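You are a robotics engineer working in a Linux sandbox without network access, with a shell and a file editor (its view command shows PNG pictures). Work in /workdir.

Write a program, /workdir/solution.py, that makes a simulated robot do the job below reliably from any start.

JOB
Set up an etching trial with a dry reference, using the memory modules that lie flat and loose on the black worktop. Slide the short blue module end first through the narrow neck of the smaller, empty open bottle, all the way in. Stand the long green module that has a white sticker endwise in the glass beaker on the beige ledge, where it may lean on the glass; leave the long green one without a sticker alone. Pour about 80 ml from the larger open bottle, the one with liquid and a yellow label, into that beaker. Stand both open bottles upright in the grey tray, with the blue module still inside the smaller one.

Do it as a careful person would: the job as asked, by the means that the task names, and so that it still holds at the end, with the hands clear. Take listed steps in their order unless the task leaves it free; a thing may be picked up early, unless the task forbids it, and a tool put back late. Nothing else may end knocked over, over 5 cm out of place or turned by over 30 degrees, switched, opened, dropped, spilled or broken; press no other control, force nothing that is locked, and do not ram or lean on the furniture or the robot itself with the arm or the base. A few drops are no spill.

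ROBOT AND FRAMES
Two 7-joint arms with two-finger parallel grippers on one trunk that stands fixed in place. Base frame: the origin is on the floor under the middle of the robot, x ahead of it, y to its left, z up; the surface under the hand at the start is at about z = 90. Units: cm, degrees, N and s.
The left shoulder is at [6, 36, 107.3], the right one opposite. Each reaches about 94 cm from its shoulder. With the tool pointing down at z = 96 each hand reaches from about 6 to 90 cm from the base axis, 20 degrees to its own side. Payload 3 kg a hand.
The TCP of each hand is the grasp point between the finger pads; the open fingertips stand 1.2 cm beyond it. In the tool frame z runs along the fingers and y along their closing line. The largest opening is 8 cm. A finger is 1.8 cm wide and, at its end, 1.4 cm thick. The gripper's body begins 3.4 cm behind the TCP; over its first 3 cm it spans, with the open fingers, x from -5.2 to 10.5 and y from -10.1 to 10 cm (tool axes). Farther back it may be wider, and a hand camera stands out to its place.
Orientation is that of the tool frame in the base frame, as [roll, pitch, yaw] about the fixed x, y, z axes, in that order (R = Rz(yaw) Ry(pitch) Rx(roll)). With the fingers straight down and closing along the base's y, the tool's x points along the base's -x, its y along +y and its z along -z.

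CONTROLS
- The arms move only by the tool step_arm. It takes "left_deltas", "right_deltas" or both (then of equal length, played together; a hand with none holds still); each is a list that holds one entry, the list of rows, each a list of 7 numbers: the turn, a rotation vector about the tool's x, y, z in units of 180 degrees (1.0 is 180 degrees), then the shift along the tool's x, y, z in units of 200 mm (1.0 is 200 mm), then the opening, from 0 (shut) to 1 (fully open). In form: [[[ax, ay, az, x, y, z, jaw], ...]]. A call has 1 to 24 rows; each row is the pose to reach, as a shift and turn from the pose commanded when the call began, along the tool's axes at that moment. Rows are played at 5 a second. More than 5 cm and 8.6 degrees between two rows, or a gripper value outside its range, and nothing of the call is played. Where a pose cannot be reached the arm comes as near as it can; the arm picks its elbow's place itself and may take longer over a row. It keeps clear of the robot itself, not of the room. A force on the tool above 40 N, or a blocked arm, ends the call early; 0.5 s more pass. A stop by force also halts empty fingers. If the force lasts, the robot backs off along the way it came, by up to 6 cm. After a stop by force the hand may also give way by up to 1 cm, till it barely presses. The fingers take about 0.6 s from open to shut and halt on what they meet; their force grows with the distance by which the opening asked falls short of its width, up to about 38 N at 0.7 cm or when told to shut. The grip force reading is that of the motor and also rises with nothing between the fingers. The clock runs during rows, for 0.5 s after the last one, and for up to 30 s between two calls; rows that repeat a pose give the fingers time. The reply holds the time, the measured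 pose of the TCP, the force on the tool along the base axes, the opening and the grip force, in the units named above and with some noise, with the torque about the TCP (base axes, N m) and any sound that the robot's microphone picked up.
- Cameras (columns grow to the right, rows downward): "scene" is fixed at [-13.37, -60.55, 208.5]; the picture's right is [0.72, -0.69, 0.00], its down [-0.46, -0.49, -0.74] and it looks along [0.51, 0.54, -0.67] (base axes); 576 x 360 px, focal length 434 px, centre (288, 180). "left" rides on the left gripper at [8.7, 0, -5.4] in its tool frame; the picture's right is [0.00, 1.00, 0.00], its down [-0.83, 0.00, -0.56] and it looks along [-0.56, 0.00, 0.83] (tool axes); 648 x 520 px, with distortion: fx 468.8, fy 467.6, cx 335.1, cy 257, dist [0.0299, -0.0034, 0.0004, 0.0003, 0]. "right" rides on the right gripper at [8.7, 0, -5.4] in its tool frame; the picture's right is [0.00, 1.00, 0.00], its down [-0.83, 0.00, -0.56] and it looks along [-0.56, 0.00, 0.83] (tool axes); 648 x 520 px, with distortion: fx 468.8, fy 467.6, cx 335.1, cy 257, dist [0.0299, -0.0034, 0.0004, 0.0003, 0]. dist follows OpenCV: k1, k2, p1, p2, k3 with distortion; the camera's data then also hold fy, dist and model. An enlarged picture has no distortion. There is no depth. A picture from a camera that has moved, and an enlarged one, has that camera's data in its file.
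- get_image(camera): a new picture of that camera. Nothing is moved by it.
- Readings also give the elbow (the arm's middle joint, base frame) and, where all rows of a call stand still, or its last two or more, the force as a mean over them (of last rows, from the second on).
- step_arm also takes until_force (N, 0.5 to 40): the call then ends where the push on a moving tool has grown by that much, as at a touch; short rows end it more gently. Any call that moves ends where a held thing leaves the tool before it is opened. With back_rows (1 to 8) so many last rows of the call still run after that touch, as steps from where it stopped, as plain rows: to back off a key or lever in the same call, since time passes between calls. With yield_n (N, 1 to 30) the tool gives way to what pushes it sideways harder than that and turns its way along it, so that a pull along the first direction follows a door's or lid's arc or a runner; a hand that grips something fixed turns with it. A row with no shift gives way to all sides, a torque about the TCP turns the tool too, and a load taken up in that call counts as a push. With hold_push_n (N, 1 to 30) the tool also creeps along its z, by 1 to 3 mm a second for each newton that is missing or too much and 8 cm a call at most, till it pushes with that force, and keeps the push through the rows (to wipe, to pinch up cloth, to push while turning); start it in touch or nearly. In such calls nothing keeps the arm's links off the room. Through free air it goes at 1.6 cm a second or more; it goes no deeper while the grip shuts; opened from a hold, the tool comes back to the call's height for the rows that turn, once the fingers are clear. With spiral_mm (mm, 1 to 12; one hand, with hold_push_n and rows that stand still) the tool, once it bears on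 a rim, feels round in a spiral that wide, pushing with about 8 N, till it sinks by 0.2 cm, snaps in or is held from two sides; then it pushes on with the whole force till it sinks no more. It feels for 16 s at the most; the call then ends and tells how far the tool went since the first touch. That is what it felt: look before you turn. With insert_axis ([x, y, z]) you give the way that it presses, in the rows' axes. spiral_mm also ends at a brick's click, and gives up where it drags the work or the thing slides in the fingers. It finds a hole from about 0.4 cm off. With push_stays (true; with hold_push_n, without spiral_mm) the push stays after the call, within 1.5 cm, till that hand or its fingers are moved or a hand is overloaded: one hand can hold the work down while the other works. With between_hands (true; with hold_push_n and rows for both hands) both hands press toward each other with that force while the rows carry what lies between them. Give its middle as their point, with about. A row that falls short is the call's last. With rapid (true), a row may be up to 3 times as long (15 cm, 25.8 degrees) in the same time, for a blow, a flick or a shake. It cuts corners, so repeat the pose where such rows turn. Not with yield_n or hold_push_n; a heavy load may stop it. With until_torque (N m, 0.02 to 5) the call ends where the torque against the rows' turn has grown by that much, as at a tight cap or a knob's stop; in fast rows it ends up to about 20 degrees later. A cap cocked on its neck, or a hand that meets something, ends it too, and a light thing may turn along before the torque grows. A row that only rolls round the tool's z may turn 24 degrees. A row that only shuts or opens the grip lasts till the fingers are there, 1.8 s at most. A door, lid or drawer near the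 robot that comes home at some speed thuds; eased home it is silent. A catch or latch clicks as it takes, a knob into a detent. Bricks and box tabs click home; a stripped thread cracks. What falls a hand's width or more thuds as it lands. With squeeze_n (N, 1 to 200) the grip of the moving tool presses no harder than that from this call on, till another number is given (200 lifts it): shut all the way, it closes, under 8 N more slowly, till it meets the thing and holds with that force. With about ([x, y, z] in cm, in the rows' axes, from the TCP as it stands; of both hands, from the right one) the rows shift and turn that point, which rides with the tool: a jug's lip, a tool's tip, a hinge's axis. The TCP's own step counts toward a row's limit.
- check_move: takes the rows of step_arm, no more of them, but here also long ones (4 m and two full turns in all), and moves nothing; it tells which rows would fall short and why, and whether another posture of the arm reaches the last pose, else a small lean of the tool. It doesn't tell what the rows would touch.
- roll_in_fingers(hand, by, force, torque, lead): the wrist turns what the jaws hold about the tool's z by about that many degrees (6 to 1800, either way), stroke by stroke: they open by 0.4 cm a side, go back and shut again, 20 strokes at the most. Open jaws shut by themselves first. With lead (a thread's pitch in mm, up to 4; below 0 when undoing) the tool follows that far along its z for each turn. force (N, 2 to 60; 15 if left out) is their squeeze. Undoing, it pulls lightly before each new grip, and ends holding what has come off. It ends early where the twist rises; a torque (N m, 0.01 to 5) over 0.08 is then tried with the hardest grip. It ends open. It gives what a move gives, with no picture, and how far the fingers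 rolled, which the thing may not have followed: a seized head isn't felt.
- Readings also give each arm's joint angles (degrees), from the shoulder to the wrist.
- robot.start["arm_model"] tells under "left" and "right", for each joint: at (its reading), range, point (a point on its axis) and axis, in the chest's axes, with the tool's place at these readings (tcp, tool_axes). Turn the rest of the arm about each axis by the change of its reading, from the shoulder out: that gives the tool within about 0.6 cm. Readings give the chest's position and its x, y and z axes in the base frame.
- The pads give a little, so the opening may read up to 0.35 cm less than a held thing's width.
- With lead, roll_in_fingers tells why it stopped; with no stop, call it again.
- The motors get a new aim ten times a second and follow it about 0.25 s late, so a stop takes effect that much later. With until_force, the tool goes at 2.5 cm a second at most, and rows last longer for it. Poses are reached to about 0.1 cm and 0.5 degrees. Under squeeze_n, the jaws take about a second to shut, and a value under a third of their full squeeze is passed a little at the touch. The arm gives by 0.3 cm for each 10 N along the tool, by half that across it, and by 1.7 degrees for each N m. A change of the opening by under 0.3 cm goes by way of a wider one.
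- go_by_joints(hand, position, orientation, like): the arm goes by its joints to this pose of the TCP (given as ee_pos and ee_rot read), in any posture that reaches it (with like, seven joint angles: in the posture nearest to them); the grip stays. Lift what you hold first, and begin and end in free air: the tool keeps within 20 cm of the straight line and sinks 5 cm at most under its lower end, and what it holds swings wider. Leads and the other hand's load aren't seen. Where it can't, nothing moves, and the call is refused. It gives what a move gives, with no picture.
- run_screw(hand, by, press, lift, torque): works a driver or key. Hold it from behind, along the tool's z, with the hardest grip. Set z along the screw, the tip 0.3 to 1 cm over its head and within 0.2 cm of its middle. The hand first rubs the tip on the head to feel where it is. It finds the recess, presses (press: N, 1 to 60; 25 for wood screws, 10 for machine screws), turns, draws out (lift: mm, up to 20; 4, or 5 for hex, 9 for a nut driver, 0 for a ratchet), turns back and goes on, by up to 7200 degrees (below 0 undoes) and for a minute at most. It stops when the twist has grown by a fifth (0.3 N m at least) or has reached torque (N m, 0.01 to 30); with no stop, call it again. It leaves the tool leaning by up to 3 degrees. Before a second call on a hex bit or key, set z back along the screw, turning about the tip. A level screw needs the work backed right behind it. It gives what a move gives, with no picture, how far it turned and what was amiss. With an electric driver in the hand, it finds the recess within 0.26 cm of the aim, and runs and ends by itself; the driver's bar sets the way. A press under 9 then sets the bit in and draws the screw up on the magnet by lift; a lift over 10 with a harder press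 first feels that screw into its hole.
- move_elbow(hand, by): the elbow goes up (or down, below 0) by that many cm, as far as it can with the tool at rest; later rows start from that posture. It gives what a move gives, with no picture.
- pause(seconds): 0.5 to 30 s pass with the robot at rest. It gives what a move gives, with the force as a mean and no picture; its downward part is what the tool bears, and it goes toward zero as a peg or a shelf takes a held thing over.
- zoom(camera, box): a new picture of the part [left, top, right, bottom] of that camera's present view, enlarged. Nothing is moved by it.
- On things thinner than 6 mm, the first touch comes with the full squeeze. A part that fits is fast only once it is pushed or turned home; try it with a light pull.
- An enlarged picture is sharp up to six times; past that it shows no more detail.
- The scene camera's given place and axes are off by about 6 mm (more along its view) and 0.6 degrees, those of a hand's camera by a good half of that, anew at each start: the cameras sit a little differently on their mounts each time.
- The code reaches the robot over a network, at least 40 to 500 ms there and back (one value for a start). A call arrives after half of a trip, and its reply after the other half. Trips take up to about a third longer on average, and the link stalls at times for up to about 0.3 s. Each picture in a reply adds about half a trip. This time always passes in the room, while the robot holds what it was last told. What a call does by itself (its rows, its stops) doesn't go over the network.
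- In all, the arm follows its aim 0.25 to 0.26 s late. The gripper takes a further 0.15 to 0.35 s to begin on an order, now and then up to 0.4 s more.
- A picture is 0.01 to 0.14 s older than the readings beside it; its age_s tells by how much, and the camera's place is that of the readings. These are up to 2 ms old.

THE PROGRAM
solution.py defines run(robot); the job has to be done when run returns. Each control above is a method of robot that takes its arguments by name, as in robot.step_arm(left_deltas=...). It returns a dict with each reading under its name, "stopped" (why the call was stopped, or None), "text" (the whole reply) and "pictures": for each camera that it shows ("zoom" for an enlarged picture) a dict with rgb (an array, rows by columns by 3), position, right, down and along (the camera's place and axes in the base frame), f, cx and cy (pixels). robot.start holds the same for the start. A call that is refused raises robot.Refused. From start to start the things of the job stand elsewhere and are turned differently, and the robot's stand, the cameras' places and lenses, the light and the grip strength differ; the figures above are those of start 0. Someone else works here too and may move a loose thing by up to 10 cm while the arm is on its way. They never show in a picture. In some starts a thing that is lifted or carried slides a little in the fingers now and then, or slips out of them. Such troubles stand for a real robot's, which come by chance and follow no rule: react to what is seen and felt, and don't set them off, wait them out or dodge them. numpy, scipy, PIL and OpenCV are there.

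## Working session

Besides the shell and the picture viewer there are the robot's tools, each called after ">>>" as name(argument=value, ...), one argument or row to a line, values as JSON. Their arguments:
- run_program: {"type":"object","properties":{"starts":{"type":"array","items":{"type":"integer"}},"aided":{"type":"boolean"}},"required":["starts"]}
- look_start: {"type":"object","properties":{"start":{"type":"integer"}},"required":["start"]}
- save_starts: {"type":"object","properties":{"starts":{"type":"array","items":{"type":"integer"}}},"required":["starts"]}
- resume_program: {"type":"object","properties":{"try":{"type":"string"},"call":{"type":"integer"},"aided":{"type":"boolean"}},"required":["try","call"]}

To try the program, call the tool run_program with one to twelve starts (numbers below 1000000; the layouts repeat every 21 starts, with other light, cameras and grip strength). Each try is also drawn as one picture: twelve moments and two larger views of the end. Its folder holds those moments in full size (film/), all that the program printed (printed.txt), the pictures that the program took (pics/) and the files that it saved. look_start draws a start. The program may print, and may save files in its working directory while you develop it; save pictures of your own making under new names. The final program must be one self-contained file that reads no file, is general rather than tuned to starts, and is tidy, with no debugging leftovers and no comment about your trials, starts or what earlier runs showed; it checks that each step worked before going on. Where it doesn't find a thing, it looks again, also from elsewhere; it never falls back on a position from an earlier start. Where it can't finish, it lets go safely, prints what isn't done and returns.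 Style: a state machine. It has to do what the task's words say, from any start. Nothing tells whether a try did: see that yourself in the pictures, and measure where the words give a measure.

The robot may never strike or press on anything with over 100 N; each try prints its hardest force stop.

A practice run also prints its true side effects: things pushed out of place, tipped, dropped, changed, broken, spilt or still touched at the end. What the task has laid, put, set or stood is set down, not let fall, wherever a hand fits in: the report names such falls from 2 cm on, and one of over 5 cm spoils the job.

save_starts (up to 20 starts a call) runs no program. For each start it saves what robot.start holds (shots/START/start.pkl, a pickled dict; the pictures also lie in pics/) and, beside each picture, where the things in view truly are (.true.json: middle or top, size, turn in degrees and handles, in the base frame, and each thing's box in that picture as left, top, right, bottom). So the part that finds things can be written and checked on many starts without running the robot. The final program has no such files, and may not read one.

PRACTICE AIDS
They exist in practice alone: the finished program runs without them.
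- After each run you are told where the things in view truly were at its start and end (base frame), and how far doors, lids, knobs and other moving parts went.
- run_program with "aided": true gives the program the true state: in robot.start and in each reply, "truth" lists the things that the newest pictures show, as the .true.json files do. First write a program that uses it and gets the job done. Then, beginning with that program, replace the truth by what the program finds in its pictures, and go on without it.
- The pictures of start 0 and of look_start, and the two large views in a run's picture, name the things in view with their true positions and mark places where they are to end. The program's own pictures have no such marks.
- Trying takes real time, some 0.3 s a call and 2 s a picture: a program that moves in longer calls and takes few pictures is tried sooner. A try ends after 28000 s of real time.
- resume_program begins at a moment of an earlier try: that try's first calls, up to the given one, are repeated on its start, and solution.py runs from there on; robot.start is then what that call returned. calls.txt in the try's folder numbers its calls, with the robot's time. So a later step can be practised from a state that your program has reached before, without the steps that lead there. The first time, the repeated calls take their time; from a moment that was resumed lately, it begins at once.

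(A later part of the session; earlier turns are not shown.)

```bash
cd /workdir && cat src/b_arm.py src/c_move.py
```

```text
# ---------------------------------------------------------------- arm model

JOINT_AXES = (2, 1, 2, 1, 2, 1, 2)
JOINT_OFFSETS = np.array([[0, 0, 0], [0, 0, 0], [0, 0, 0], [8.25, 0, 31.6], [-8.25, 0, 38.4],
                          [0, 0, 0], [-8.8, 0, 20.7]])
# Balls (x, y, z, radius) that enclose the right arm's links, in the frame of the joint before each.
LINK_BALLS = [
    [(0, -6, 0, 7), (0, 0, -10, 7), (0, 0, -20, 7)],
    [(0, 6, 0, 7), (0, 2, 7, 7), (0, 0, 16, 7)],
    [(0, 0, 23, 7), (5, 2, 29, 7), (8.25, 5, 31.6, 6.5)],
    [(0, -5, 0, 6.5), (-4, -1, 4, 7), (-8.25, 0, 9, 7)],
    [(0, 0, -22, 6.5), (0, 4, -17, 6), (0, 7.5, -12, 4.8), (0, 9, -6.5, 4.8), (0, 8, 0, 6), (0, 3.5, 0, 6)],
    [(0, 0, 0, 6), (-4.5, 0, -1, 5.8), (-8.8, 0, -3.5, 5.8), (-8.8, 0, 1.5, 5.4)],
]
HAND_BALLS = np.array(
    [(0, y, z, 2.3) for y in np.linspace(-8.2, 8.2, 8) for z in (-5.3, -8.4)]
    + [(0, y, -12, 2.6) for y in (-7.5, 7.5)]
    + [(0, 0, -14.5, 4.8), (-3.8, 0, -5.6, 2), (-3.8, 0, -7, 2), (5.5, 0, -8, 1.7), (9.25, 0, -6.4, 2.1)])
TOOL_LINK = 6
MOST_LEAN_BACK = 58   # of the upper arm; farther back the elbow comes near the trunk
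CAMERA_MOUNT = pose(np.column_stack([(0, 1, 0), (-0.8263, 0, -0.5633), (-0.5633, 0, 0.8263)]), (8.65, 0, -5.35))

Grip = namedtuple("Grip", "name pose")   # a held thing and its pose in the tool frame


def thing_balls(name):
    """Balls that enclose a bottle or a module, in its own frame."""
    if name in MODULES:
        length, width, _ = MODULES[name]
        return np.array([(x, y, 0, 1.0) for x in np.linspace(0.7 - length / 2, length / 2 - 0.7, 7)
                         for y in (0.8 - width / 2, width / 2 - 0.8)])
    glass = GLASS[name]
    foot = [(*heading(a)[:2] * (glass.radius - 1), 1.1, 1.1) for a in range(0, 360, 45)]
    body = [(0, 0, z, glass.radius) for z in np.linspace(glass.radius, glass.shoulder - 2, 3)]
    return np.array(foot + body + [(0, 0, glass.height - 1.5, glass.neck + 0.3)])


def tool_balls(opening, grip=None):
    """Balls that enclose the hand and what it holds, in the tool frame."""
    balls = [HAND_BALLS] + [(0, side * (opening / 2 + out), z, radius) for side in (1, -1)
                            for out, z, radius in ((0.7, 0.1, 1.2), (2.0, -2.2, 1.4))]
    if grip:
        load = thing_balls(grip.name)
        balls.append(np.c_[apply(grip.pose, load[:, :3]), load[:, 3]])
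    return np.vstack(balls)


class Chain:
    """Kinematics of one arm; the left one is the mirror image of the right one."""

    def __init__(self, start, side):
        model = start["arm_model"][side]
        self.limits = np.array(model["range"], float)
        self.limits[1, 0] = -MOST_LEAN_BACK
        self.shoulder = np.add(start["chest position"], model["point"][0])
        mirror = np.sign(model["axis"][0][2])
        self.signs = np.array([mirror, 1] * 3 + [mirror])
        self.ball_links = [link for link, balls in enumerate(LINK_BALLS) for _ in balls]
        self.link_balls = np.vstack(LINK_BALLS) * (1, mirror, 1, 1)

    def frames(self, postures):
        angles = np.radians(np.atleast_2d(postures) * self.signs)
        R, P = np.zeros((len(angles), 7, 3, 3)), np.zeros((len(angles), 7, 3))
        rotation, position = np.eye(3), self.shoulder
        for j, axis in enumerate(JOINT_AXES):
            position = position + rotation @ JOINT_OFFSETS[j]
            rotation = rotation @ axis_turns(axis, angles[:, j])
            R[:, j], P[:, j] = rotation, position
        return R, P

    def tool(self, posture):
        R, P = self.frames(posture)
        return pose(R[0, TOOL_LINK], P[0, TOOL_LINK])

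    def balls(self, postures, tool):
        """Centres of the balls in each posture, and their radii."""
        R, P = self.frames(postures)
        links = self.ball_links + [TOOL_LINK] * len(tool)
        local = np.vstack([self.link_balls, tool])
        return np.einsum("nkab,kb->nka", R[:, links], local[:, :3]) + P[:, links], local[:, 3]

    def slack(self, postures):
        """Degrees left to the nearest joint limit or to a stretched elbow."""
        to_limit = np.minimum(postures - self.limits[:, 0], self.limits[:, 1] - postures).min(-1)
        return np.minimum(to_limit, postures[..., 3] - 32)

    def postures(self, T):
        """Postures that reach a tool pose: closed form, for a sweep of the last joint."""
        upper, fore, wrist = JOINT_OFFSETS[[3, 4, 6]]
        a, b = np.linalg.norm(upper), np.linalg.norm(fore)
        q7 = np.radians(np.arange(*self.limits[6], 3.0)) * self.signs[6]
        R6 = T[:3, :3] @ axis_turns(2, -q7)
        reach = T[:3, 3] - R6 @ wrist - self.shoulder
        found = []
        with np.errstate(invalid="ignore"):
            q4 = np.arccos(upper @ fore / (a * b)) + np.arccos(((reach ** 2).sum(1) - a * a - b * b) / (2 * a * b))
            in4, in6 = axis_turns(1, -q4) @ upper + fore, np.einsum("nab,na->nb", R6, reach)
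            for flip in (1, -1):
                q6 = np.arctan2(-in6[:, 0], in6[:, 2]) + flip * np.arccos(in4[:, 2] / np.hypot(in6[:, 0], in6[:, 2]))
                in5 = np.einsum("nab,nb->na", axis_turns(1, q6), in6)
                q5 = np.arctan2(0, in4[:, 0]) - np.arctan2(in5[:, 1], in5[:, 0])
                M = R6 @ axis_turns(1, -q6) @ axis_turns(2, -q5) @ axis_turns(1, -q4)
                for s in (1, -1):
                    found.append(np.column_stack([np.arctan2(s * M[:, 1, 2], s * M[:, 0, 2]), s * np.arccos(M[:, 2, 2]),
                                                  np.arctan2(s * M[:, 2, 1], -s * M[:, 2, 0]), q4, q5, q6, q7]))
            middle = self.limits.mean(1)
            postures = wrap(np.degrees(np.vstack(found)) * self.signs - middle) + middle
            return postures[self.slack(postures) > 8]

    def track(self, posture, poses):
        """The postures that step_arm passes on its way through the poses; None if it would stall."""
        passed = [np.array(posture, float)]
        for goal in densify([self.tool(posture)] + list(poses), 2.0, 5.0)[1:]:
            R, P = self.frames(passed[-1])
            joints = R[0, range(7), :, JOINT_AXES] * self.signs[:, None]
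            jacobian = np.hstack([np.cross(joints, P[0, TOOL_LINK] - P[0]), joints]).T
            error = np.r_[goal[:3, 3] - P[0, TOOL_LINK], rotation_between(R[0, TOOL_LINK], goal)]
            q = passed[-1] + np.degrees(jacobian.T @ np.linalg.solve(jacobian @ jacobian.T + 1e-6 * np.eye(6), error))
            if np.abs(q - passed[-1]).max() > 20 or self.slack(q) < min(4, self.slack(passed[0]) - 1):
                return None
            passed.append(q)
        return np.array(passed)


# ---------------------------------------------------------------- room model

LEDGE_DEPTH = 31.5
FAR = 200.0
# The hood and its fixed equipment as (x from, x to, y from, y to, z from, z to), measured from
# the corner where the ledge's far edge meets the hood's right wall.
HOOD = np.array([
    (-LEDGE_DEPTH, FAR, -10, FAR, -FAR, TABLE - 1.2),    # ledge and worktop
    (-6.5, FAR, -FAR, 0, 0, FAR),                        # right wall
    (-12, 0, -12, 2, 0, 110),                            # plug and cord
    (-6, FAR, -FAR, FAR, 164, FAR),                      # sash
    (19, FAR, 27, FAR, 0, 148),                          # pump, stand and flasks
    (15.5, 25, 34, 47, 95.5, 99.5),                      # middle of the pump's hose
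    (17.8, 25, 27, 34, 95.5, 101),                       # its end
    (8.5, 25, 49.5, 62, 0, 99),                          # flow cell
    (4.5, 25, 59.5, 78, 0, 96.5),                        # board rack
    (15, 25, 48, 74, 0, 111),                            # capped bottles
])
MAST = np.array([(-40, -10, -12, 12, 0, 175)])
NEAREST_CORNER = np.array([50.0, -37.0])   # keep-out bound that holds until the hood has been seen
OVERHEAD = TABLE + 16                      # whatever is higher passes over every loose thing


def box_distance(points, low, high):
    """Distance of points from a box; below zero inside it."""
    outside = np.moveaxis(np.maximum(low - points, points - high), -1, 0)
    return np.sqrt(sum(np.maximum(part, 0) ** 2 for part in outside)) + np.minimum(reduce(np.maximum, outside), 0)


def thing_distance(name, local):
    """Distance of points, given in a thing's own frame, from that thing."""
    if name in GLASS:
        glass = GLASS[name]
        profile = np.stack([np.hypot(local[..., 0], local[..., 1]), local[..., 2]], -1)
        return np.minimum(box_distance(profile, -FAR, (glass.radius, glass.shoulder)),
                          box_distance(profile, -FAR, (glass.neck, glass.height)))
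    if name == "tray":
        half = TRAY * (0.5, 0.5, 1)
        hollow = half + (-0.5, -0.5, FAR)
        return np.maximum(box_distance(local, -half, half), -box_distance(local, -hollow, hollow))
    return box_distance(local, -MODULES[name] / 2, MODULES[name] / 2)


class Room:
    """Where things are, and how near a set of balls comes to them."""

    def __init__(self):
        self.corner = NEAREST_CORNER
        self.things = {}   # name: pose, of everything that has been seen and is not held

    def place(self, name):
        return self.things[name][:3, 3]

    def lies_flat(self, name):
        return name not in GLASS and name != "tray" and self.place(name)[2] < TABLE + 1.5

    def clearance(self, centres, radii, ignore=()):
        boxes = np.vstack([HOOD + np.repeat([*self.corner, 0], 2), MAST])
        distance = box_distance(centres[..., None, :], boxes[:, ::2], boxes[:, 1::2]).min(-1)
        for name, T in self.things.items():
            if name not in ignore and not self.lies_flat(name):
                distance = np.minimum(distance, thing_distance(name, apply(inverse(T), centres)))
        return (distance - radii).min(-1)


# ---------------------------------------------------------------- moving an arm

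SAFE_GAP = 0.8       # least clearance on a path that the tool follows exactly
ROOMY_GAP = 3.5      # clearance that is sought everywhere, and kept on the way between places
Option = namedtuple("Option", "cost poses note", defaults=(None,))
Plan = namedtuple("Plan", "cost option poses postures")


def overhead(T, balls):
    """The tool pose, raised till the tool and its load pass over every loose thing."""
    lowest = (apply(T, balls[:, :3])[:, 2] - balls[:, 3]).min()
    return shifted(T, UP * max(0, OVERHEAD - lowest))


def cheapest_first(options, work_out, least_extra):
    """Yield the plans for the options in about the order of their cost, working out no more than that takes."""
    waiting, ready = sorted(options, key=lambda option: option.cost), []
    while waiting or ready:
        if ready and (not waiting or ready[0].cost < waiting[0].cost + least_extra):
            yield ready.pop(0)
        else:
            ready = sorted([*ready, *work_out(waiting.pop(0))], key=lambda plan: plan.cost)


class Arm:
    """One arm: its readings, what it holds, planning and moving."""

    def __init__(self, robot, side, room):
        self.robot, self.side, self.room = robot, side, room
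        self.outwards = 1 if side == "left" else -1
        self.chain = Chain(robot.start, side)
        self.other = None
        self.asked_opening = FULL_OPENING
        self.grip = None
        self.origin = None                # where the held thing was taken from
        self.held_opening = 0.0           # and how wide the fingers stood on it then
        self.claimed = np.zeros((0, 7))   # postures it is about to pass, which the other arm keeps clear of
        self.lens = None                  # a picture of its camera, for the camera's data
        self.mount_error = np.eye(4)      # of that camera
        self.random = np.random.default_rng(0)
        self.read(robot.start)
        self.home = self.posture

    def read(self, reply):
        self.T = pose(Rotation.from_euler("xyz", reply[f"{self.side}_ee_rot"], degrees=True).as_matrix(),
                      reply[f"{self.side}_ee_pos"])
        self.posture = np.array(reply[f"{self.side}_joint angles"])
        self.opening = reply[f"{self.side}_opening"]

    def call(self, control, **arguments):
        try:
            reply = getattr(self.robot, control)(**arguments)
        except self.robot.Refused as refusal:
            raise Trouble(f"{control} was refused: {refusal}") from refusal
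        self.read(reply)
        self.other.read(reply)
        return reply

    # ---- planning

    def balls(self):
        return tool_balls(self.opening, self.grip)

    def occupied(self, ahead=True):
        """Centres and radii of the balls round this arm, where it is and, looking ahead, where it is about to be."""
        centres, radii = self.chain.balls(np.vstack([self.posture, self.claimed]) if ahead else self.posture, self.balls())
        return centres.reshape(-1, 3), np.tile(radii, len(centres))

    def clearance(self, postures, balls, ignore=(), ahead=True):
        centres, radii = self.chain.balls(postures, balls)
        theirs, their_radii = self.other.occupied(ahead)
        near = box_distance(theirs, centres.min((0, 1)), centres.max((0, 1))) < 20
        to_other = (cdist(centres.reshape(-1, 3), theirs[near]) - their_radii[near]).min(1, initial=FAR)
        to_other = (to_other.reshape(-1, len(radii)) - radii).min(1) - 2
        tool = slice(len(self.chain.ball_links), None)
        to_own = (np.linalg.norm(centres[:, tool, None] - centres[:, None, :7], axis=-1)
                  - radii[tool, None] - radii[:7]).min((1, 2)) - 1
        return np.minimum(self.room.clearance(centres, radii, ignore), np.minimum(to_other, to_own))

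    def discomfort(self, postures, balls, ignore):
        """For each posture a cost of being near things or joint limits; infinite when too near."""
        clearance = self.clearance(postures, balls, ignore)
        cost = np.maximum(ROOMY_GAP - clearance, 0) + (np.maximum(30 - self.chain.slack(postures), 0) / 13) ** 3
        return np.where(clearance < SAFE_GAP, np.inf, cost)

    def tool_fits(self, poses, balls, ignore=()):
        centres = np.array([apply(T, balls[:, :3]) for T in poses])
        return self.room.clearance(centres, balls[:, 3], ignore).min() >= SAFE_GAP

    def trace(self, posture, poses, balls, ignore=()):
        """The cost of following the poses from a posture, and the postures passed."""
        passed = self.chain.track(posture, poses)
        if passed is None or self.chain.slack(passed[1:]).min() < 8:
            return np.inf, None
        return self.discomfort(passed[1:], balls, ignore).max(), passed

    def plans(self, options, balls, ignore=()):
        """Yield plans that come down from overhead and follow an option's poses."""

        def work_out(option):
            ends = self.chain.postures(option.poses[-1]) if self.tool_fits(option.poses, balls, ignore) else []
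            if not len(ends):
                return
            poses = [overhead(option.poses[0], balls)] + option.poses
            change = np.abs(ends - self.posture)
            travel = (change.max(1) + change[:, [0, 2]].min(1) + np.abs(ends - self.home)[:, :3].max(1)) / 120
            costs = self.discomfort(ends, balls, ignore) + travel
            for _ in range(3):
                best = costs.argmin()
                if np.isfinite(costs[best]):
                    cost, passed = self.trace(ends[best], poses[::-1], balls, ignore)
                    if np.isfinite(cost):
                        yield Plan(option.cost + cost + travel[best], option, poses, passed[::-1])
                    costs[np.abs(ends - ends[best]).max(1) < 30] = np.inf

        return cheapest_first(options, work_out, 1.2)

    def carry_plans(self, posture, options, grip):
        """Yield plans that take an open bottle upright, and as low as they can, to an option and through it."""
        balls, start = tool_balls(2 * GLASS[grip.name].radius, grip), self.chain.tool(posture)
        foot = (start @ grip.pose)[2, 3] - TABLE

        def work_out(option):
            if not self.tool_fits(option.poses, balls) or not len(self.chain.postures(option.poses[-1])):
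                return
            goal_foot = (option.poses[0] @ grip.pose)[2, 3] - TABLE
            for height in (2.5, 5.5, 12, 16):
                way = [shifted(start, UP * (height - foot)),
                       shifted(option.poses[0], UP * max(0, height - goal_foot)), option.poses[0]]
                if self.tool_fits(densify(way, 2, 10), balls):
                    way_cost, passed = self.trace(posture, way, balls)
                    cost, rest = self.trace(passed[-1], option.poses, balls) if np.isfinite(way_cost) else (np.inf, None)
                    if np.isfinite(cost):
                        yield Plan(option.cost + max(cost, way_cost) + height / 6, option, way, rest)
                        return

        return cheapest_first(options, work_out, 3.0)

    def route(self, goal):
        """Postures that lead to the goal in straight, clear joint moves (two growing trees)."""
        balls = self.balls()
        ends = np.array([self.posture, goal])

        def margin(postures):
            centres, radii = self.chain.balls(postures, balls)
            height = (centres[..., 2] - radii)[:, len(self.chain.ball_links) - 4:].min(1) - OVERHEAD
            return np.minimum(self.clearance(postures, balls, ahead=False), height + ROOMY_GAP + 1)

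        def clear(a, b):
            way = np.linspace(a, b, int(np.abs(b - a).max() / 2) + 2)
            near_ends = (at_ends - 0.3 + np.abs(way[:, None] - ends).max(2) / 8).min(1)
            return (margin(way) >= np.minimum(ROOMY_GAP, near_ends)).all()

        at_ends = margin(ends)
        trees = [[ends[0]]], [[ends[1]]]
        way = list(ends) if clear(*ends) else None
        for attempt in range(300):
            if way:
                break
            own, opposite = trees[attempt % 2], trees[1 - attempt % 2]
            aim = self.random.normal(ends[0] + self.random.random() * (ends[1] - ends[0]), min(8 + attempt / 2, 50))
            branch = min(own, key=lambda b: np.linalg.norm(b[-1] - aim))
            node = branch[-1] + (aim - branch[-1]) * min(1, 40 / np.abs(aim - branch[-1]).max())
            if self.chain.slack(node) > 8 and clear(branch[-1], node):
                own.append(branch + [node])
                rest = min(opposite, key=lambda b: np.linalg.norm(b[-1] - node))
                if clear(node, rest[-1]):
                    way = (own[-1] + rest[::-1])[::-1 if attempt % 2 else 1]
        if not way:
            return None
        short = [0]
        while short[-1] < len(way) - 1:
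            short.append(next(k for k in range(len(way) - 1, short[-1], -1)
                              if k == short[-1] + 1 or clear(way[short[-1]], way[k])))
        way = [way[k] for k in short]
        for share, k in product((0.6, 0.4, 0.25), range(1, len(way) - 1)):
            node = way[k] + share * ((way[k - 1] + way[k + 1]) / 2 - way[k])
            if clear(way[k - 1], node) and clear(node, way[k + 1]):
                way[k] = node
        return way[1:]

    # ---- moving

    def travel(self, route):
        """Play a route, in pieces so short and straight that the arm keeps to it. Tells whether it did."""
        route, start = list(route), self.posture
        while route:
            change = np.abs(route[0] - start)
            tips = self.chain.frames(np.linspace(start, route[0], 9))[1][:, TOOL_LINK]
            stray = np.linalg.norm(tips - np.linspace(tips[0], tips[-1], 9), axis=1).max()
            sag = min(tips[0, 2], tips[-1, 2]) - tips[:, 2].min()
            if stray < 10 and sag < 3 and (change < (50, 50, 50, 60, 60, 60, 100)).all() and self.go_to(route[0]):
                start = route.pop(0)
                if np.abs(self.posture - start).max() > 15:
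                    print("  POSTURE", self.posture.round(), start.round())
                    return False
            elif change.max() > 8:
                route.insert(0, (start + route[0]) / 2)
            else:
                return False
        return True

    def go_to(self, posture):
        """One move by the joints. Tells whether the robot took it on."""
        T = self.chain.tool(posture)
        try:
            reply = self.call("go_by_joints", hand=self.side, position=T[:3, 3].tolist(), like=posture.tolist(),
                              orientation=Rotation.from_matrix(T[:3, :3]).as_euler("xyz", degrees=True).tolist())
        except Trouble:
            return False
        self.check(reply)
        return True

    def start_on(self, plan):
        """Travel to where a plan begins. Tells whether that was possible."""
        for _ in range(3):
            route = self.route(plan.postures[0])
            if not route:
                break
            if self.travel(route):
                self.claim(plan)
                return True
        return False

    def go(self, options):
        """Travel to overhead of the best option that can be carried out; None if there is none."""
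        self.rise()
        return next((plan.option for plan in islice(self.plans(options, self.balls()), 10)
                     if self.start_on(plan)), None)

    def claim(self, plan):
        self.claimed = plan.postures[np.linspace(0, len(plan.postures) - 1, 4).astype(int)]

    def rise(self):
        """Go straight up, out from among the loose things."""
        self.claimed = self.claimed[:0]
        above = overhead(self.T, self.balls())
        if gap(self.T, above)[0] > 1:
            self.follow([above])

    def park(self):
        """Get out of the other arm's way."""
        places = [self.chain.shoulder + heading(self.outwards * a) * 42 + UP * 20 for a in (50, 35, 65)]
        if min(np.linalg.norm(self.T[:3, 3] - place) for place in places) > 3:
            options = [Option(rank, [pose(axes(-UP, heading(a)), place)])
                       for rank, place in enumerate(places) for a in range(0, 360, 45)]
            if not self.go(options):
                raise Trouble(f"the {self.side} arm finds no way to the side")
        self.claimed = self.claimed[:0]

    def check(self, reply):
        if reply["stopped"]:
            raise Trouble(f"the {self.side} arm stopped: {reply['stopped']}")
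        self.check_grip()

    def play(self, poses, **extras):
        """One step_arm call with a row for each pose."""
        rows = []
        for T in poses:
            step = inverse(self.T) @ T
            turn = Rotation.from_matrix(step[:3, :3]).as_rotvec() / np.pi
            rows.append([*turn.tolist(), *(step[:3, 3] / 20).tolist(), self.asked_opening / FULL_OPENING])
        return self.call("step_arm", **{f"{self.side}_deltas": [rows]}, **extras)

    def follow(self, poses, speed=12.0, turn_rate=24.0, **extras):
        """Move the tool through the poses, easing in and out. The speeds are means, a second."""
        fine = 8
        path = densify([self.T] + list(poses), speed / 5 / fine, turn_rate / 5 / fine)
        for part in np.array_split(np.arange(1, len(path)), int(np.ceil(len(path) / (24 * fine)))):
            count = min(24, int(np.ceil(len(part) / fine)) + 1)
            share = (1 - np.cos(np.pi * np.arange(1, count + 1) / count)) / 2
            self.check(self.play([path[part[0] - 1 + round(s * len(part))] for s in share], **extras))
        if gap(self.T, poses[-1])[0] > 1:
            raise Trouble(f"the {self.side} arm fell short")

    def feel(self, way, force, step=0.1):
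        """Move along a vector until the push has grown by the force. Tells whether it has."""
        path = densify([self.T, shifted(self.T, way)], step, 1)[1:]
        for k in range(0, len(path), 24):
            if self.play(path[k:k + 24], until_force=force)["stopped"]:
                self.check_grip()
                return True
        return False

    def set_opening(self, opening):
        self.asked_opening = opening
        self.play([self.T] * 3)

    def has_lost_grip(self):
        return self.grip is not None and self.opening < self.held_opening - 0.7

    def check_grip(self):
        if self.has_lost_grip():
            raise Trouble(f"the {self.grip.name} has slipped out of the fingers")

    def take(self, name, width):
        """Shut the fingers on a thing of that width."""
        self.set_opening(0)
        if abs(self.opening - (width - 0.15)) > 0.35:
            found = self.opening
            self.set_opening(min(FULL_OPENING, found + 1.5))
            raise Trouble(f"the fingers shut to {found:.1f} cm on the {name}")
        self.origin, self.held_opening = self.room.things.pop(name), self.opening
        self.grip = Grip(name, inverse(self.T) @ self.origin)

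    def release(self, opening):
        self.room.things[self.grip.name], self.grip = self.T @ self.grip.pose, None
        self.set_opening(opening)

    def weigh(self, seconds):
        weight = -self.call("pause", seconds=seconds)[f"{self.side}_mean force"][2]
        self.check_grip()
        return weight
```

```bash
cd /workdir && cat src/d_eye.py
```

```text
# ---------------------------------------------------------------- pictures

class View:
    """One picture of a hand camera, with the camera's true pose and what the robot itself hides."""

    def __init__(self, picture, camera, hiding=(), arm=None):
        self.rgb, self.arm = picture["rgb"], arm
        self.camera, self.position = camera, camera[:3, 3]
        self.focal = np.array([picture["f"], picture.get("fy", picture["f"])])
        self.centre = np.array([picture["cx"], picture["cy"]]) - 0.5
        self.distortion = picture.get("dist", np.zeros(5))
        self.blurred = {}
        self.free_depth = np.full(self.rgb.shape[:2], FAR, np.float32)
        for *centre, radius in sorted(hiding, key=lambda ball: -self.depth(ball[:3])):
            depth = self.depth(centre)
            if depth > max(radius, 0.7 * np.linalg.norm(centre - self.position)):
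                cv2.circle(self.free_depth, self.project(centre).astype(int).tolist(),
                           int(radius * self.focal[0] / depth), float(depth), -1)

    def depth(self, points):
        return (points - self.position) @ self.camera[:3, 2]

    def project(self, points):
        local = (points - self.position) @ self.camera[:3, :3]
        x, y = np.moveaxis(np.clip(local[..., :2] / np.maximum(local[..., 2:], 0.1), -1, 1), -1, 0)
        k1, k2, p1, p2, k3 = self.distortion
        r = x * x + y * y
        gain = 1 + r * (k1 + r * (k2 + r * k3))
        bent = x * gain + 2 * p1 * x * y + p2 * (r + 2 * x * x), y * gain + p1 * (r + 2 * y * y) + 2 * p2 * x * y
        return np.stack(bent, -1) * self.focal + self.centre

    def pixel_size(self, point):
        return np.linalg.norm(point - self.position) / self.focal[0]

    def levels(self, points, blur=0.6):
        """Log colour at a two-dimensional array of points; NaN where they are not seen."""
        blur = max(0.6, round(blur * 2) / 2)
        if blur not in self.blurred:
            self.blurred[blur] = np.log(cv2.GaussianBlur(self.rgb.astype(np.float32), (0, 0), blur) + 14)
        pixels = self.project(points).astype(np.float32)
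        levels = cv2.remap(self.blurred[blur], pixels, None, cv2.INTER_LINEAR, borderMode=cv2.BORDER_REPLICATE)
        levels[cv2.remap(self.free_depth, pixels, None, cv2.INTER_NEAREST) < np.abs(self.depth(points))] = np.nan
        return levels


def hiding_balls(arm):
    """The other arm with its load, and the arm's own fingers: what stands in its camera's way."""
    centres, radii = arm.other.chain.balls(arm.other.posture, arm.other.balls())
    fingers = [(x, side * (arm.opening / 2 + 0.7 + max(0, -z)), z)
               for x in (-0.4, 0.3) for side in (1, -1) for z in (0.6, 0, -0.8, -1.6)]
    return np.vstack([np.c_[centres[0], radii * 0.9], np.c_[apply(arm.T, fingers), np.full(len(fingers), 0.75)]])


def take_view(arm, point=None, radius=None):
    """A new picture of an arm's camera: all it sees or, enlarged, what lies within a radius of a point."""
    if point is None:
        picture = arm.robot.get_image(camera=arm.side)["pictures"][arm.side]
    else:
        whole = View(arm.lens, arm.T @ CAMERA_MOUNT @ arm.mount_error)
        size = np.array(whole.rgb.shape[1::-1])
        half = size * np.clip(radius / whole.pixel_size(point) / size[1], 1 / 12, 1 / 2)
        middle = np.clip(whole.project(point), half, size - half)
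        box = np.r_[middle - half, middle + half].round().astype(int).tolist()
        picture = arm.robot.zoom(camera=arm.side, box=box)["pictures"]["zoom"]
    turn = Rotation.from_matrix(np.column_stack([picture[axis] for axis in ("right", "down", "along")]))
    return View(picture, pose(turn.as_matrix(), picture["position"]) @ arm.mount_error, hiding_balls(arm), arm)


# ---------------------------------------------------------------- what things look like

RISE, STEP, DARK_LINE = range(3)   # brighter along the normal; a change either way; darker than both sides


class Pattern:
    """Points on a thing's edges, each with a tangent, a normal and a kind of edge."""

    def __init__(self, parts, width, contrast):
        rows = np.vstack(parts)
        self.points, self.tangents, self.normals = rows[:, 0:3], rows[:, 3:6], rows[:, 6:9]
        self.kinds = rows[:, 9].astype(int)
        self.width = width          # how far to either side of an edge its two colours are compared
        self.contrast = contrast    # the log contrast that counts as a clear edge


def line(start, end, normal, kind, spacing):
    count = max(1, round(np.linalg.norm(np.subtract(end, start)) / spacing))
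    points = np.linspace(start, end, 2 * count + 1)[1::2]
    return np.c_[points, np.tile([*unit(np.subtract(end, start)), *normal, kind], (count, 1))]


def rectangle(xs, ys, z, kind, spacing, outwards=1, corner=0.0):
    sides = [line((x, ys[0] + corner, z), (x, ys[1] - corner, z), (sign * outwards, 0, 0), kind, spacing)
             for x, sign in zip(xs, (-1, 1))]
    sides += [line((xs[0] + corner, y, z), (xs[1] - corner, y, z), (0, sign * outwards, 0), kind, spacing)
              for y, sign in zip(ys, (-1, 1))]
    return np.vstack(sides)


def ring(radius, z, count):
    return np.array([[*(heading(a) * radius + UP * z), *heading(a + 90), *heading(a), DARK_LINE]
                     for a in np.arange(count) * 360 / count])


def wall_rings(heights, radii):
    """The outside of a glass as a stack of rings."""
    return np.array([ring(np.interp(z, heights, radii), z, 60) for z in np.linspace(heights[0], heights[-1], 36)])


def inside(points, xs, ys):
    """How far points of a plane lie inside a rectangle."""
    return -box_distance(points[..., :2], np.array([xs[0], ys[0]]), np.array([xs[1], ys[1]]))


# The face of each module: its dark chips and white stickers, as ranges of x and y.
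Face = namedtuple("Face", "chips stickers")
FACES = {
    "blue": Face([((x - 0.53, x + 0.53), ys) for x in (-2.45, -0.81, 0.9, 2.46) for ys in ((0.41, 1.13), (-0.78, -0.05))],
                 [((-1.46, 1.17), (-1.02, 0.61))]),
    "green": Face([((x - 0.51, x + 0.51), (-1.3, 0.88)) for x in (-5.5, -4.1, -2.7, -1.3, -0.05, 1.2, 2.6, 4.02, 5.44)],
                  [((2.84, 5.58), (-1.02, 0.6)), ((-5.91, -5.31), (-1.1, 0.7))]),
    "plain": Face([((side * x - 0.5, side * x + 0.5), (-0.62, 0.52)) for x in (1.44, 2.81, 4.17, 5.55) for side in (1, -1)],
                  []),
}


def module_pattern(name):
    """The board's outline, its chips where no sticker covers them, and the stickers."""
    length, width, thickness = MODULES[name]
    edges = np.vstack([rectangle(*chip, thickness / 2, RISE, 0.8) for chip in FACES[name].chips])
    for sticker in FACES[name].stickers:
        edges = edges[inside(edges, *sticker) < -0.12]
    labels = [rectangle(*sticker, thickness / 2, RISE, 0.35, -1, 0.1) for sticker in FACES[name].stickers]
    outline = rectangle((-length / 2, length / 2), (-width / 2, width / 2), 0.04, STEP, 0.6)
    return Pattern([outline, edges, *labels], 0.07, 0.35)


def module_shades(name, points):
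    """The log brightness of a module's face at points of its plane, above that of its chips."""
    shades = np.where(points[..., 1] > MODULES[name][1] / 2 - 0.35, 0.9, 0.55)
    for areas, shade in zip(FACES[name], (0, 1.1)):
        for area in areas:
            shades[inside(points, *area) > 0] = shade
    return shades


def tray_pattern():
    """Both borders of the rim, at the two ends: the middle of a long side tells nothing of where along it lies."""
    x, y = TRAY[:2] / 2
    rows = np.vstack([rectangle((inset - x, x - inset), (inset - y, y - inset), TRAY[2], kind, 1.0, corner=1)
                      for inset, kind in ((0, STEP), (0.48, RISE))])
    return Pattern([rows[np.abs(rows[:, 0]) > 4.5]], 0.14, 0.2)


def finger_pattern():
    """The borders between the open white fingers and their black pads, in the camera's frame."""
    parts = []
    for side in (1, -1):
        tip, heel, back, end = np.array([(0.9, 4.925, 0.98), (0.9, 4.952, -0.62),
                                         (0.7, 4.795, -0.62), (-0.5, 4.795, -0.62)]) * (1, side, 1)
        parts += [line(tip, heel, (0, side, 0), RISE, 0.1), line(back, end, (0, side, 0), RISE, 0.15),
                  line(tip - (0, side * 0.6, 0), tip + (0, side * 0.4, 0), (0, 0, 1), STEP, 0.2)]
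    rows = np.vstack(parts)
    to_camera = inverse(CAMERA_MOUNT)
    rows[:, :3] = apply(to_camera, rows[:, :3])
    rows[:, 3:9] = (rows[:, 3:9].reshape(-1, 3) @ to_camera[:3, :3].T).reshape(-1, 6)
    return Pattern([rows], 0.04, 0.4)


PATTERNS = {
    "tray": tray_pattern(),
    "beaker": Pattern([ring(3.38, 9.5, 64)], 0.25, 0.25),
    "etchant": Pattern([ring(1.9, 13.7, 48)], 0.22, 0.25),
    "sample": Pattern([ring(1.9, 9.35, 48)], 0.22, 0.25),
    **{name: module_pattern(name) for name in MODULES},
}
WALLS = {
    "beaker": wall_rings((0.3, 9.5), (3.45, 3.45)),
    "etchant": wall_rings((0.6, 8.0, 8.8, 9.7, 10.6, 10.95, 11.2, 11.35, 13.7),
                          (3.55, 3.55, 3.4, 2.9, 2.1, 2.3, 2.3, 2.02, 2.02)),
    "sample": wall_rings((0.5, 4.9, 5.4, 5.9, 6.3, 6.6, 6.85, 7.0, 9.35),
                         (2.8, 2.8, 2.68, 2.35, 2.05, 2.3, 2.3, 2.02, 2.02)),
}


# ---------------------------------------------------------------- matching

Match = namedtuple("Match", "score pose")
FAINT = 0.25   # a change of log brightness, over a cm, that is too weak to tell of an edge


def mean_in_view(values):
    """The mean over the points that are seen; it is lowered if less than half of them are."""
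    return np.nansum(values) / max(np.isfinite(values).sum(), len(values) / 2)


def edge_contrast(behind, middle, ahead, kind):
    """How strongly the three colours across an edge show that kind of edge."""
    if kind == DARK_LINE:
        contrast = np.minimum(ahead, behind) - middle
    else:
        contrast = ahead - behind if kind == RISE else np.abs(ahead - behind)
    return np.maximum(np.maximum(contrast[..., 0], contrast[..., 1]), contrast[..., 2])


def snap_edges(pattern, T, view, reach):
    """For each edge point the direction across it as the camera sees it, the way to the best edge, and its clearness."""
    across = np.cross(pattern.points - apply(inverse(T), view.position), pattern.tangents)
    across /= np.linalg.norm(across, axis=1, keepdims=True) * np.copysign(1, (across * pattern.normals).sum(1))[:, None]
    points, ways = apply(T, pattern.points)[:, None], (across @ T[:3, :3].T)[:, None]
    pixel = view.pixel_size(points.mean((0, 1)))
    width = max(pattern.width, pixel * (2.2 if DARK_LINE in pattern.kinds else 1.2))
    offsets = np.linspace(-reach, reach, 21)
    behind, middle, ahead = (view.levels(points + (offsets + side)[:, None] * ways, 0.3 * width / pixel)
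                             for side in (-width, 0, width))
    contrast = np.choose(pattern.kinds[:, None], [edge_contrast(behind, middle, ahead, kind) for kind in range(3)])
    best = (np.nan_to_num(contrast) * np.exp(-0.5 * (offsets / reach) ** 2)).argmax(1)
    clearness = np.clip(contrast[np.arange(len(best)), best] / pattern.contrast, 0, 1)
    return across, offsets[best], clearness * (np.abs(offsets[best]) < reach)


def fit(pattern, start, view, spread, reaches):
    """Move a pattern onto the edges in a picture, in passes that each look so far for them.

    spread: how far the pose may be off along and about each of its own axes.
    """
    scale = np.array(spread) * np.repeat([1, np.pi / 180], 3)
    pixel = view.pixel_size(apply(start, pattern.points).mean(0))
    change, T = np.zeros(6), start
    for reach in reaches:
        across, offsets, clearness = snap_edges(pattern, T, view, reach)
        noise, step = max(pixel, reach / 4), np.zeros(6)
        rows, misses = np.c_[across, np.cross(pattern.points, across)] * scale / noise, offsets / noise
        for _ in range(4):
            trusted = rows.T * np.nan_to_num(clearness) / (1 + (misses - rows @ step) ** 2)
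            step = np.linalg.solve(trusted @ rows + np.eye(6), trusted @ misses - change)
        change = change + step
        T = start @ pose(Rotation.from_rotvec((change * scale)[3:]).as_matrix(), (change * scale)[:3])
    return Match(mean_in_view(snap_edges(pattern, T, view, max(0.08, pixel))[2]), T)


def runs_along(view, points, tangents):
    """How well the edges in a picture run along a line, given by points and tangents: 1 if all do, 0 by chance."""
    rays = points - view.position
    across = np.cross(rays, tangents)
    ways = [way / np.linalg.norm(way, axis=1, keepdims=True) for way in (across, np.cross(across, rays))]
    pixel = view.pixel_size(points.mean(0))
    cell = max(0.05, 0.7 * pixel)
    patches = points[:, None] + np.einsum("pw,wnk->npk", list(product(range(-2, 3), repeat=2)), ways) * cell
    levels = view.levels(patches, 0.5 * cell / pixel).mean(2).reshape(-1, 5, 5)
    crosswise, lengthwise = ((np.diff(levels, axis=axis) ** 2).mean((1, 2)) / cell ** 2 for axis in (1, 2))
    return mean_in_view((crosswise - lengthwise) / (crosswise + lengthwise + FAINT ** 2))


def outline_score(name, view, T):
    """How well the outline of a standing glass shows."""
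    eye, wall = view.position - T[:3, 3], WALLS[name]
    radii, heights = wall[:, 0, 0], wall[:, 0, 2]
    rays = wall[..., None, :3] - eye
    crossings = eye[:2] + rays[..., :2] * ((heights - eye[2]) / (rays[..., 2] + 1e-6))[..., None]
    outline = wall[(np.linalg.norm(crossings, axis=-1) > radii - 0.015).all(-1)]
    return runs_along(view, outline[:, :3] + T[:3, 3], outline[:, 3:6])


def best_of(matches):
    return max(matches, key=lambda match: match.score, default=Match(0, None))


def plane_grid(low, high, cell, z):
    xs, ys = np.meshgrid(np.arange(low[0], high[0], cell), np.arange(low[1], high[1], cell), indexing="ij")
    return np.dstack([xs, ys, np.full(xs.shape, z)])


def peaks(scores, yaws, places, least):
    """Matches at the highest points of a stack of score maps, one map for each yaw."""
    best = scores.max(0)
    tops = np.argwhere((best == ndimage.maximum_filter(best, 5)) & (best > least))
    matches = [Match(best[i, j], pose(spin(UP, yaws[scores[:, i, j].argmax()]), places[i, j])) for i, j in tops]
    return sorted(matches, key=lambda match: -match.score)


def sweep_edges(name, view, low, high):
    """Try a standing thing's rim at every place between two corners, and at every yaw.

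    What counts is whether edges run along the rim, however faint. The way they run is held
    as a complex number of twice the angle, so that it is the same for either order of colours.
    """
    pattern, cell = PATTERNS[name], 0.16
    yaws = range(0, 180, 4) if name == "tray" else [0]
    margin = int(np.linalg.norm(pattern.points[:, :2], axis=1).max() / cell) + 2
    places = plane_grid(low - margin * cell, high + margin * cell, cell / 2, TABLE)
    rim = view.levels(places + UP * pattern.points[0, 2], cell / 4 / view.pixel_size(places.mean((0, 1))))
    dx, dy = np.nan_to_num(np.gradient(rim.mean(2), cell / 2))
    real, imaginary, power = (cv2.GaussianBlur(part, (0, 0), 1.1)[::2, ::2]
                              for part in (dx * dx - dy * dy, 2 * dx * dy, dx * dx + dy * dy + FAINT ** 2))
    scores = []
    for yaw in yaws:
        kernel = np.zeros((2 * margin + 1,) * 2, np.complex64)
        i, j, _ = np.round(pattern.points @ spin(UP, yaw).T / cell).astype(int).T + margin
        np.add.at(kernel, (i, j), np.exp(2j * np.radians(bearing(pattern.normals.T) + yaw)) / len(i))
        scores.append(cv2.matchTemplate(real / power, kernel.real.copy(), cv2.TM_CCORR)
                      + cv2.matchTemplate(imaginary / power, kernel.imag.copy(), cv2.TM_CCORR))
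    return peaks(np.array(scores), yaws, places[::2, ::2][margin:-margin, margin:-margin], 0.25)


def sweep_face(name, view, low, high):
    """Correlate a flat module's face with the picture at every place between two corners, and at every yaw."""
    cell, margin, yaws = 0.18, 39, range(0, 360, 5)
    length, width, thickness = MODULES[name]
    places = plane_grid(low - margin * cell, high + margin * cell, cell, TABLE + thickness / 2 + 0.1)
    levels = view.levels(places + UP * thickness / 2, 0.5 * cell / view.pixel_size(places.mean((0, 1)))).max(2)
    levels = np.nan_to_num(levels - 4.5)
    offsets = plane_grid((-margin * cell,) * 2, ((margin + 0.5) * cell,) * 2, cell, 0)
    scores = []
    for yaw in yaws:
        local = offsets @ spin(UP, yaw)
        mask = inside(local, (-length / 2, length / 2), (-width / 2, width / 2)) > 0.05
        template = np.zeros(mask.shape)
        shades = module_shades(name, local[mask])
        template[mask] = (shades - shades.mean()) / shades.std()
        mean, square, likeness = (cv2.matchTemplate(image, (kernel / mask.sum()).astype(np.float32), cv2.TM_CCORR)
                                  for image, kernel in ((levels, mask), (levels ** 2, mask), (levels, template)))
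        scores.append(likeness / np.sqrt(square - mean ** 2 + 0.01))
    return peaks(np.array(scores), yaws, places[margin:-margin, margin:-margin], 0.3)


def sweep(name, view, low, high):
    return (sweep_face if name in MODULES else sweep_edges)(name, view, low, high)


# ---------------------------------------------------------------- finding things

SURE = {"tray": 0.62, "beaker": 0.42, "etchant": 0.45, "sample": 0.42, "blue": 0.8, "green": 0.8, "plain": 0.75}
SURER = 0.1            # what a match has to have more where the thing was not expected
LIQUID_WHITENESS = 0.15
FARTHEST_MOVE = 11.0   # of a thing between two looks


def calibrate(arm):
    """Work out from the open fingers how the camera really sits on the hand."""
    picture = arm.robot.get_image(camera=arm.side)["pictures"][arm.side]
    view = View(picture, np.eye(4))
    match = best_of(fit(finger_pattern(), pose(position=(0, 0, z)), view, (0.3, 0.3, 0.5, 0.35, 0.35, 0.35),
                        (0.7, 0.4, 0.2, 0.1, 0.06)) for z in (-1, -0.5, 0, 0.5, 1))
    if match.score > 0.6:
        arm.lens, arm.mount_error = picture, inverse(match.pose)


def find_corner(views):
    """Where the bright ledge ends at the black worktop, and that at the white wall; None if not seen."""
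    cell, low = 0.25, np.array([35.0, -85.0])
    ground = np.array([view.levels(plane_grid(low, (115, 45), cell, TABLE), 1.5)[..., 0] for view in views])

    def darkening(levels, least_length):
        drop = np.clip((levels[:, :-8] - levels[:, 8:]) / 0.7, -1, 1)
        clear = np.nansum(drop, (0, 2)) / np.maximum(np.isfinite(drop).sum((0, 2)), least_length / cell)
        near = np.arange(len(clear))[max(0, clear.argmax() - 9):clear.argmax() + 10]
        return near[clear[near] >= 0.93 * clear.max()].mean() + 4 if clear.max() > 0.5 else None

    i = darkening(ground, 30)
    j = i and darkening(ground[:, int(i) + 8:int(i) + 72, :240].transpose(0, 2, 1), 8)
    return j and low + np.array([i, j]) * cell


def middle(name, T):
    """The middle of the face or rim by which a thing is found."""
    return apply(T, PATTERNS[name].points).mean(0)


def close_view(arm, name, T, margin=3.0):
    return take_view(arm, middle(name, T), np.linalg.norm(PATTERNS[name].points[:, :2], axis=1).max() + margin)


def refine(name, view, guess):
    """Fit a thing that stands or lies near a guessed pose, and judge the fit."""
    pattern, spread = PATTERNS[name], (1, 1, 0.05, 0, 0, 0) if name in GLASS else (1, 1, 0.15, 1, 1, 5)
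    score, T = fit(pattern, guess, view, spread, (0.3, 0.2, 0.15, 0.1))
    if name in GLASS:
        score = outline_score(name, view, T)
    if name not in MODULES:
        score = (score + runs_along(view, apply(T, pattern.points), pattern.tangents @ T[:3, :3].T)) / 2
    return Match(score, T)


def is_other_glass(name, view, room, T):
    """Whether what looks like a rim lies in line with other glassware, which is full of such rings."""
    ray = np.linspace(view.position, 2 * middle(name, T) - view.position, 200)
    return name in GLASS and any(thing_distance(other, apply(inverse(place), ray[ray[:, 2] > TABLE])).min() < -0.5
                                 for other, place in room.things.items() if other in GLASS and other != name)


def match_near(name, view, room, known, reach=FARTHEST_MOVE):
    """The best fit of a thing that stands or lies within the reach of a known pose."""
    found = [shifted(T, UP * (known - T)[2, 3]) for _, T in sweep(name, view, known[:2, 3] - reach, known[:2, 3] + reach)]
    near = [T for T in found if gap(known, T)[0] < 2][:3]
    far = [T for T in found[:6] if gap(known, T)[0] >= 2 and not is_other_glass(name, view, room, T)][:3]
    score, T = best_of(refine(name, view, T) for T in [known] + near + far)
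    if name == "tray" and T[:3, 0] @ known[:3, 0] < 0:   # its two ends look alike
        T = T @ pose(spin(UP, 180))
    return Match(score, T)


def find_near(name, view, room):
    """The pose of a thing that has been seen before, or None."""
    known = room.things[name]
    score, T = match_near(name, view, room, known)
    print("  near %s %.2f" % (name, score), (T - known)[:3, 3])
    return T if score > SURE[name] + SURER * (gap(known, T)[0] > 1) else None


def find(name, views, room):
    """The pose of a thing anywhere in the pictures, or None. Each new find is checked in an enlarged picture."""
    known = room.things.get(name)
    if known is not None:
        score, T = best_of(match_near(name, view, room, known) for view in views)
        print("  still %s %.2f %.2f" % (name, score, T is not None and gap(known, T)[0]))
        if score > SURE[name] + SURER and gap(known, T)[0] < 0.7 and gap(known, T)[1] < 4:
            return known
    low, high = room.corner + (-LEDGE_DEPTH, 0), room.corner + (22, 100)
    found = [(refine(name, view, T), view) for view in views for _, T in sweep(name, view, low, high)[:12]
             if not is_other_glass(name, view, room, T)]
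    for (likeness, guess), view in sorted(found, key=lambda entry: -entry[0].score)[:3]:
        if likeness > 0.8 * SURE[name]:
            score, T = match_near(name, close_view(view.arm, name, guess), room, guess, 2)
            print("  find %s %.2f %.2f" % (name, likeness, score), guess[:2, 3])
            if score > SURE[name] + SURER and (name not in BOTTLES or
                                               (whiteness(view, T[:3, 3]) > LIQUID_WHITENESS) == (name == "etchant")):
                return T
    return None


def whiteness(view, place):
    """How much whiter than its surroundings the inside of a bottle looks, as it does with the liquid in it."""
    around = np.array([heading(a) for a in range(0, 360, 10)])
    inner, outer = (np.nanmedian(view.levels(place + radii[:, None, None] * around + UP * z)[..., 2])
                    for radii, z in ((np.array([0.5, 1.2, 2.0]), 6), (np.array([6.0, 7.5, 9.0]), 3)))
    return inner - outer


def follow_module(name, view, expected, pivot):
    """The pose of a module that may have slid along its length or swung about a point; None if not seen."""
    spread, reaches = (0.5, 0.2, 0.5, 2, 5, 3), (0.4, 0.25, 0.15, 0.1, 0.07)
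    match = fit(PATTERNS[name], expected, view, spread, reaches)
    if match.score < 0.9:
        about = pose(position=apply(inverse(expected), pivot))
        starts = [expected @ about @ pose(spin((0, 1, 0), swing), (slide, 0, 0)) @ inverse(about)
                  for swing, slide in product(range(-24, 25, 6), np.arange(-1.5, 1.6, 0.5))]
        match = best_of(fit(PATTERNS[name], start, view, spread, reaches) for start in starts)
    print("  module %.2f" % match.score, (inverse(expected) @ match.pose)[:3, 3], np.degrees(rotation_between(np.eye(4), inverse(expected) @ match.pose)))
    return match.pose if match.score > 0.55 else None


def find_in_hand(arm, view):
    """The grip on a module as the hand's camera shows it."""
    arm.check_grip()
    T = follow_module(arm.grip.name, view, arm.T @ arm.grip.pose, arm.T[:3, 3])
    if T is None:
        raise Trouble(f"the {arm.grip.name} module is not seen in the fingers")
    return Grip(arm.grip.name, inverse(arm.T) @ T)
```

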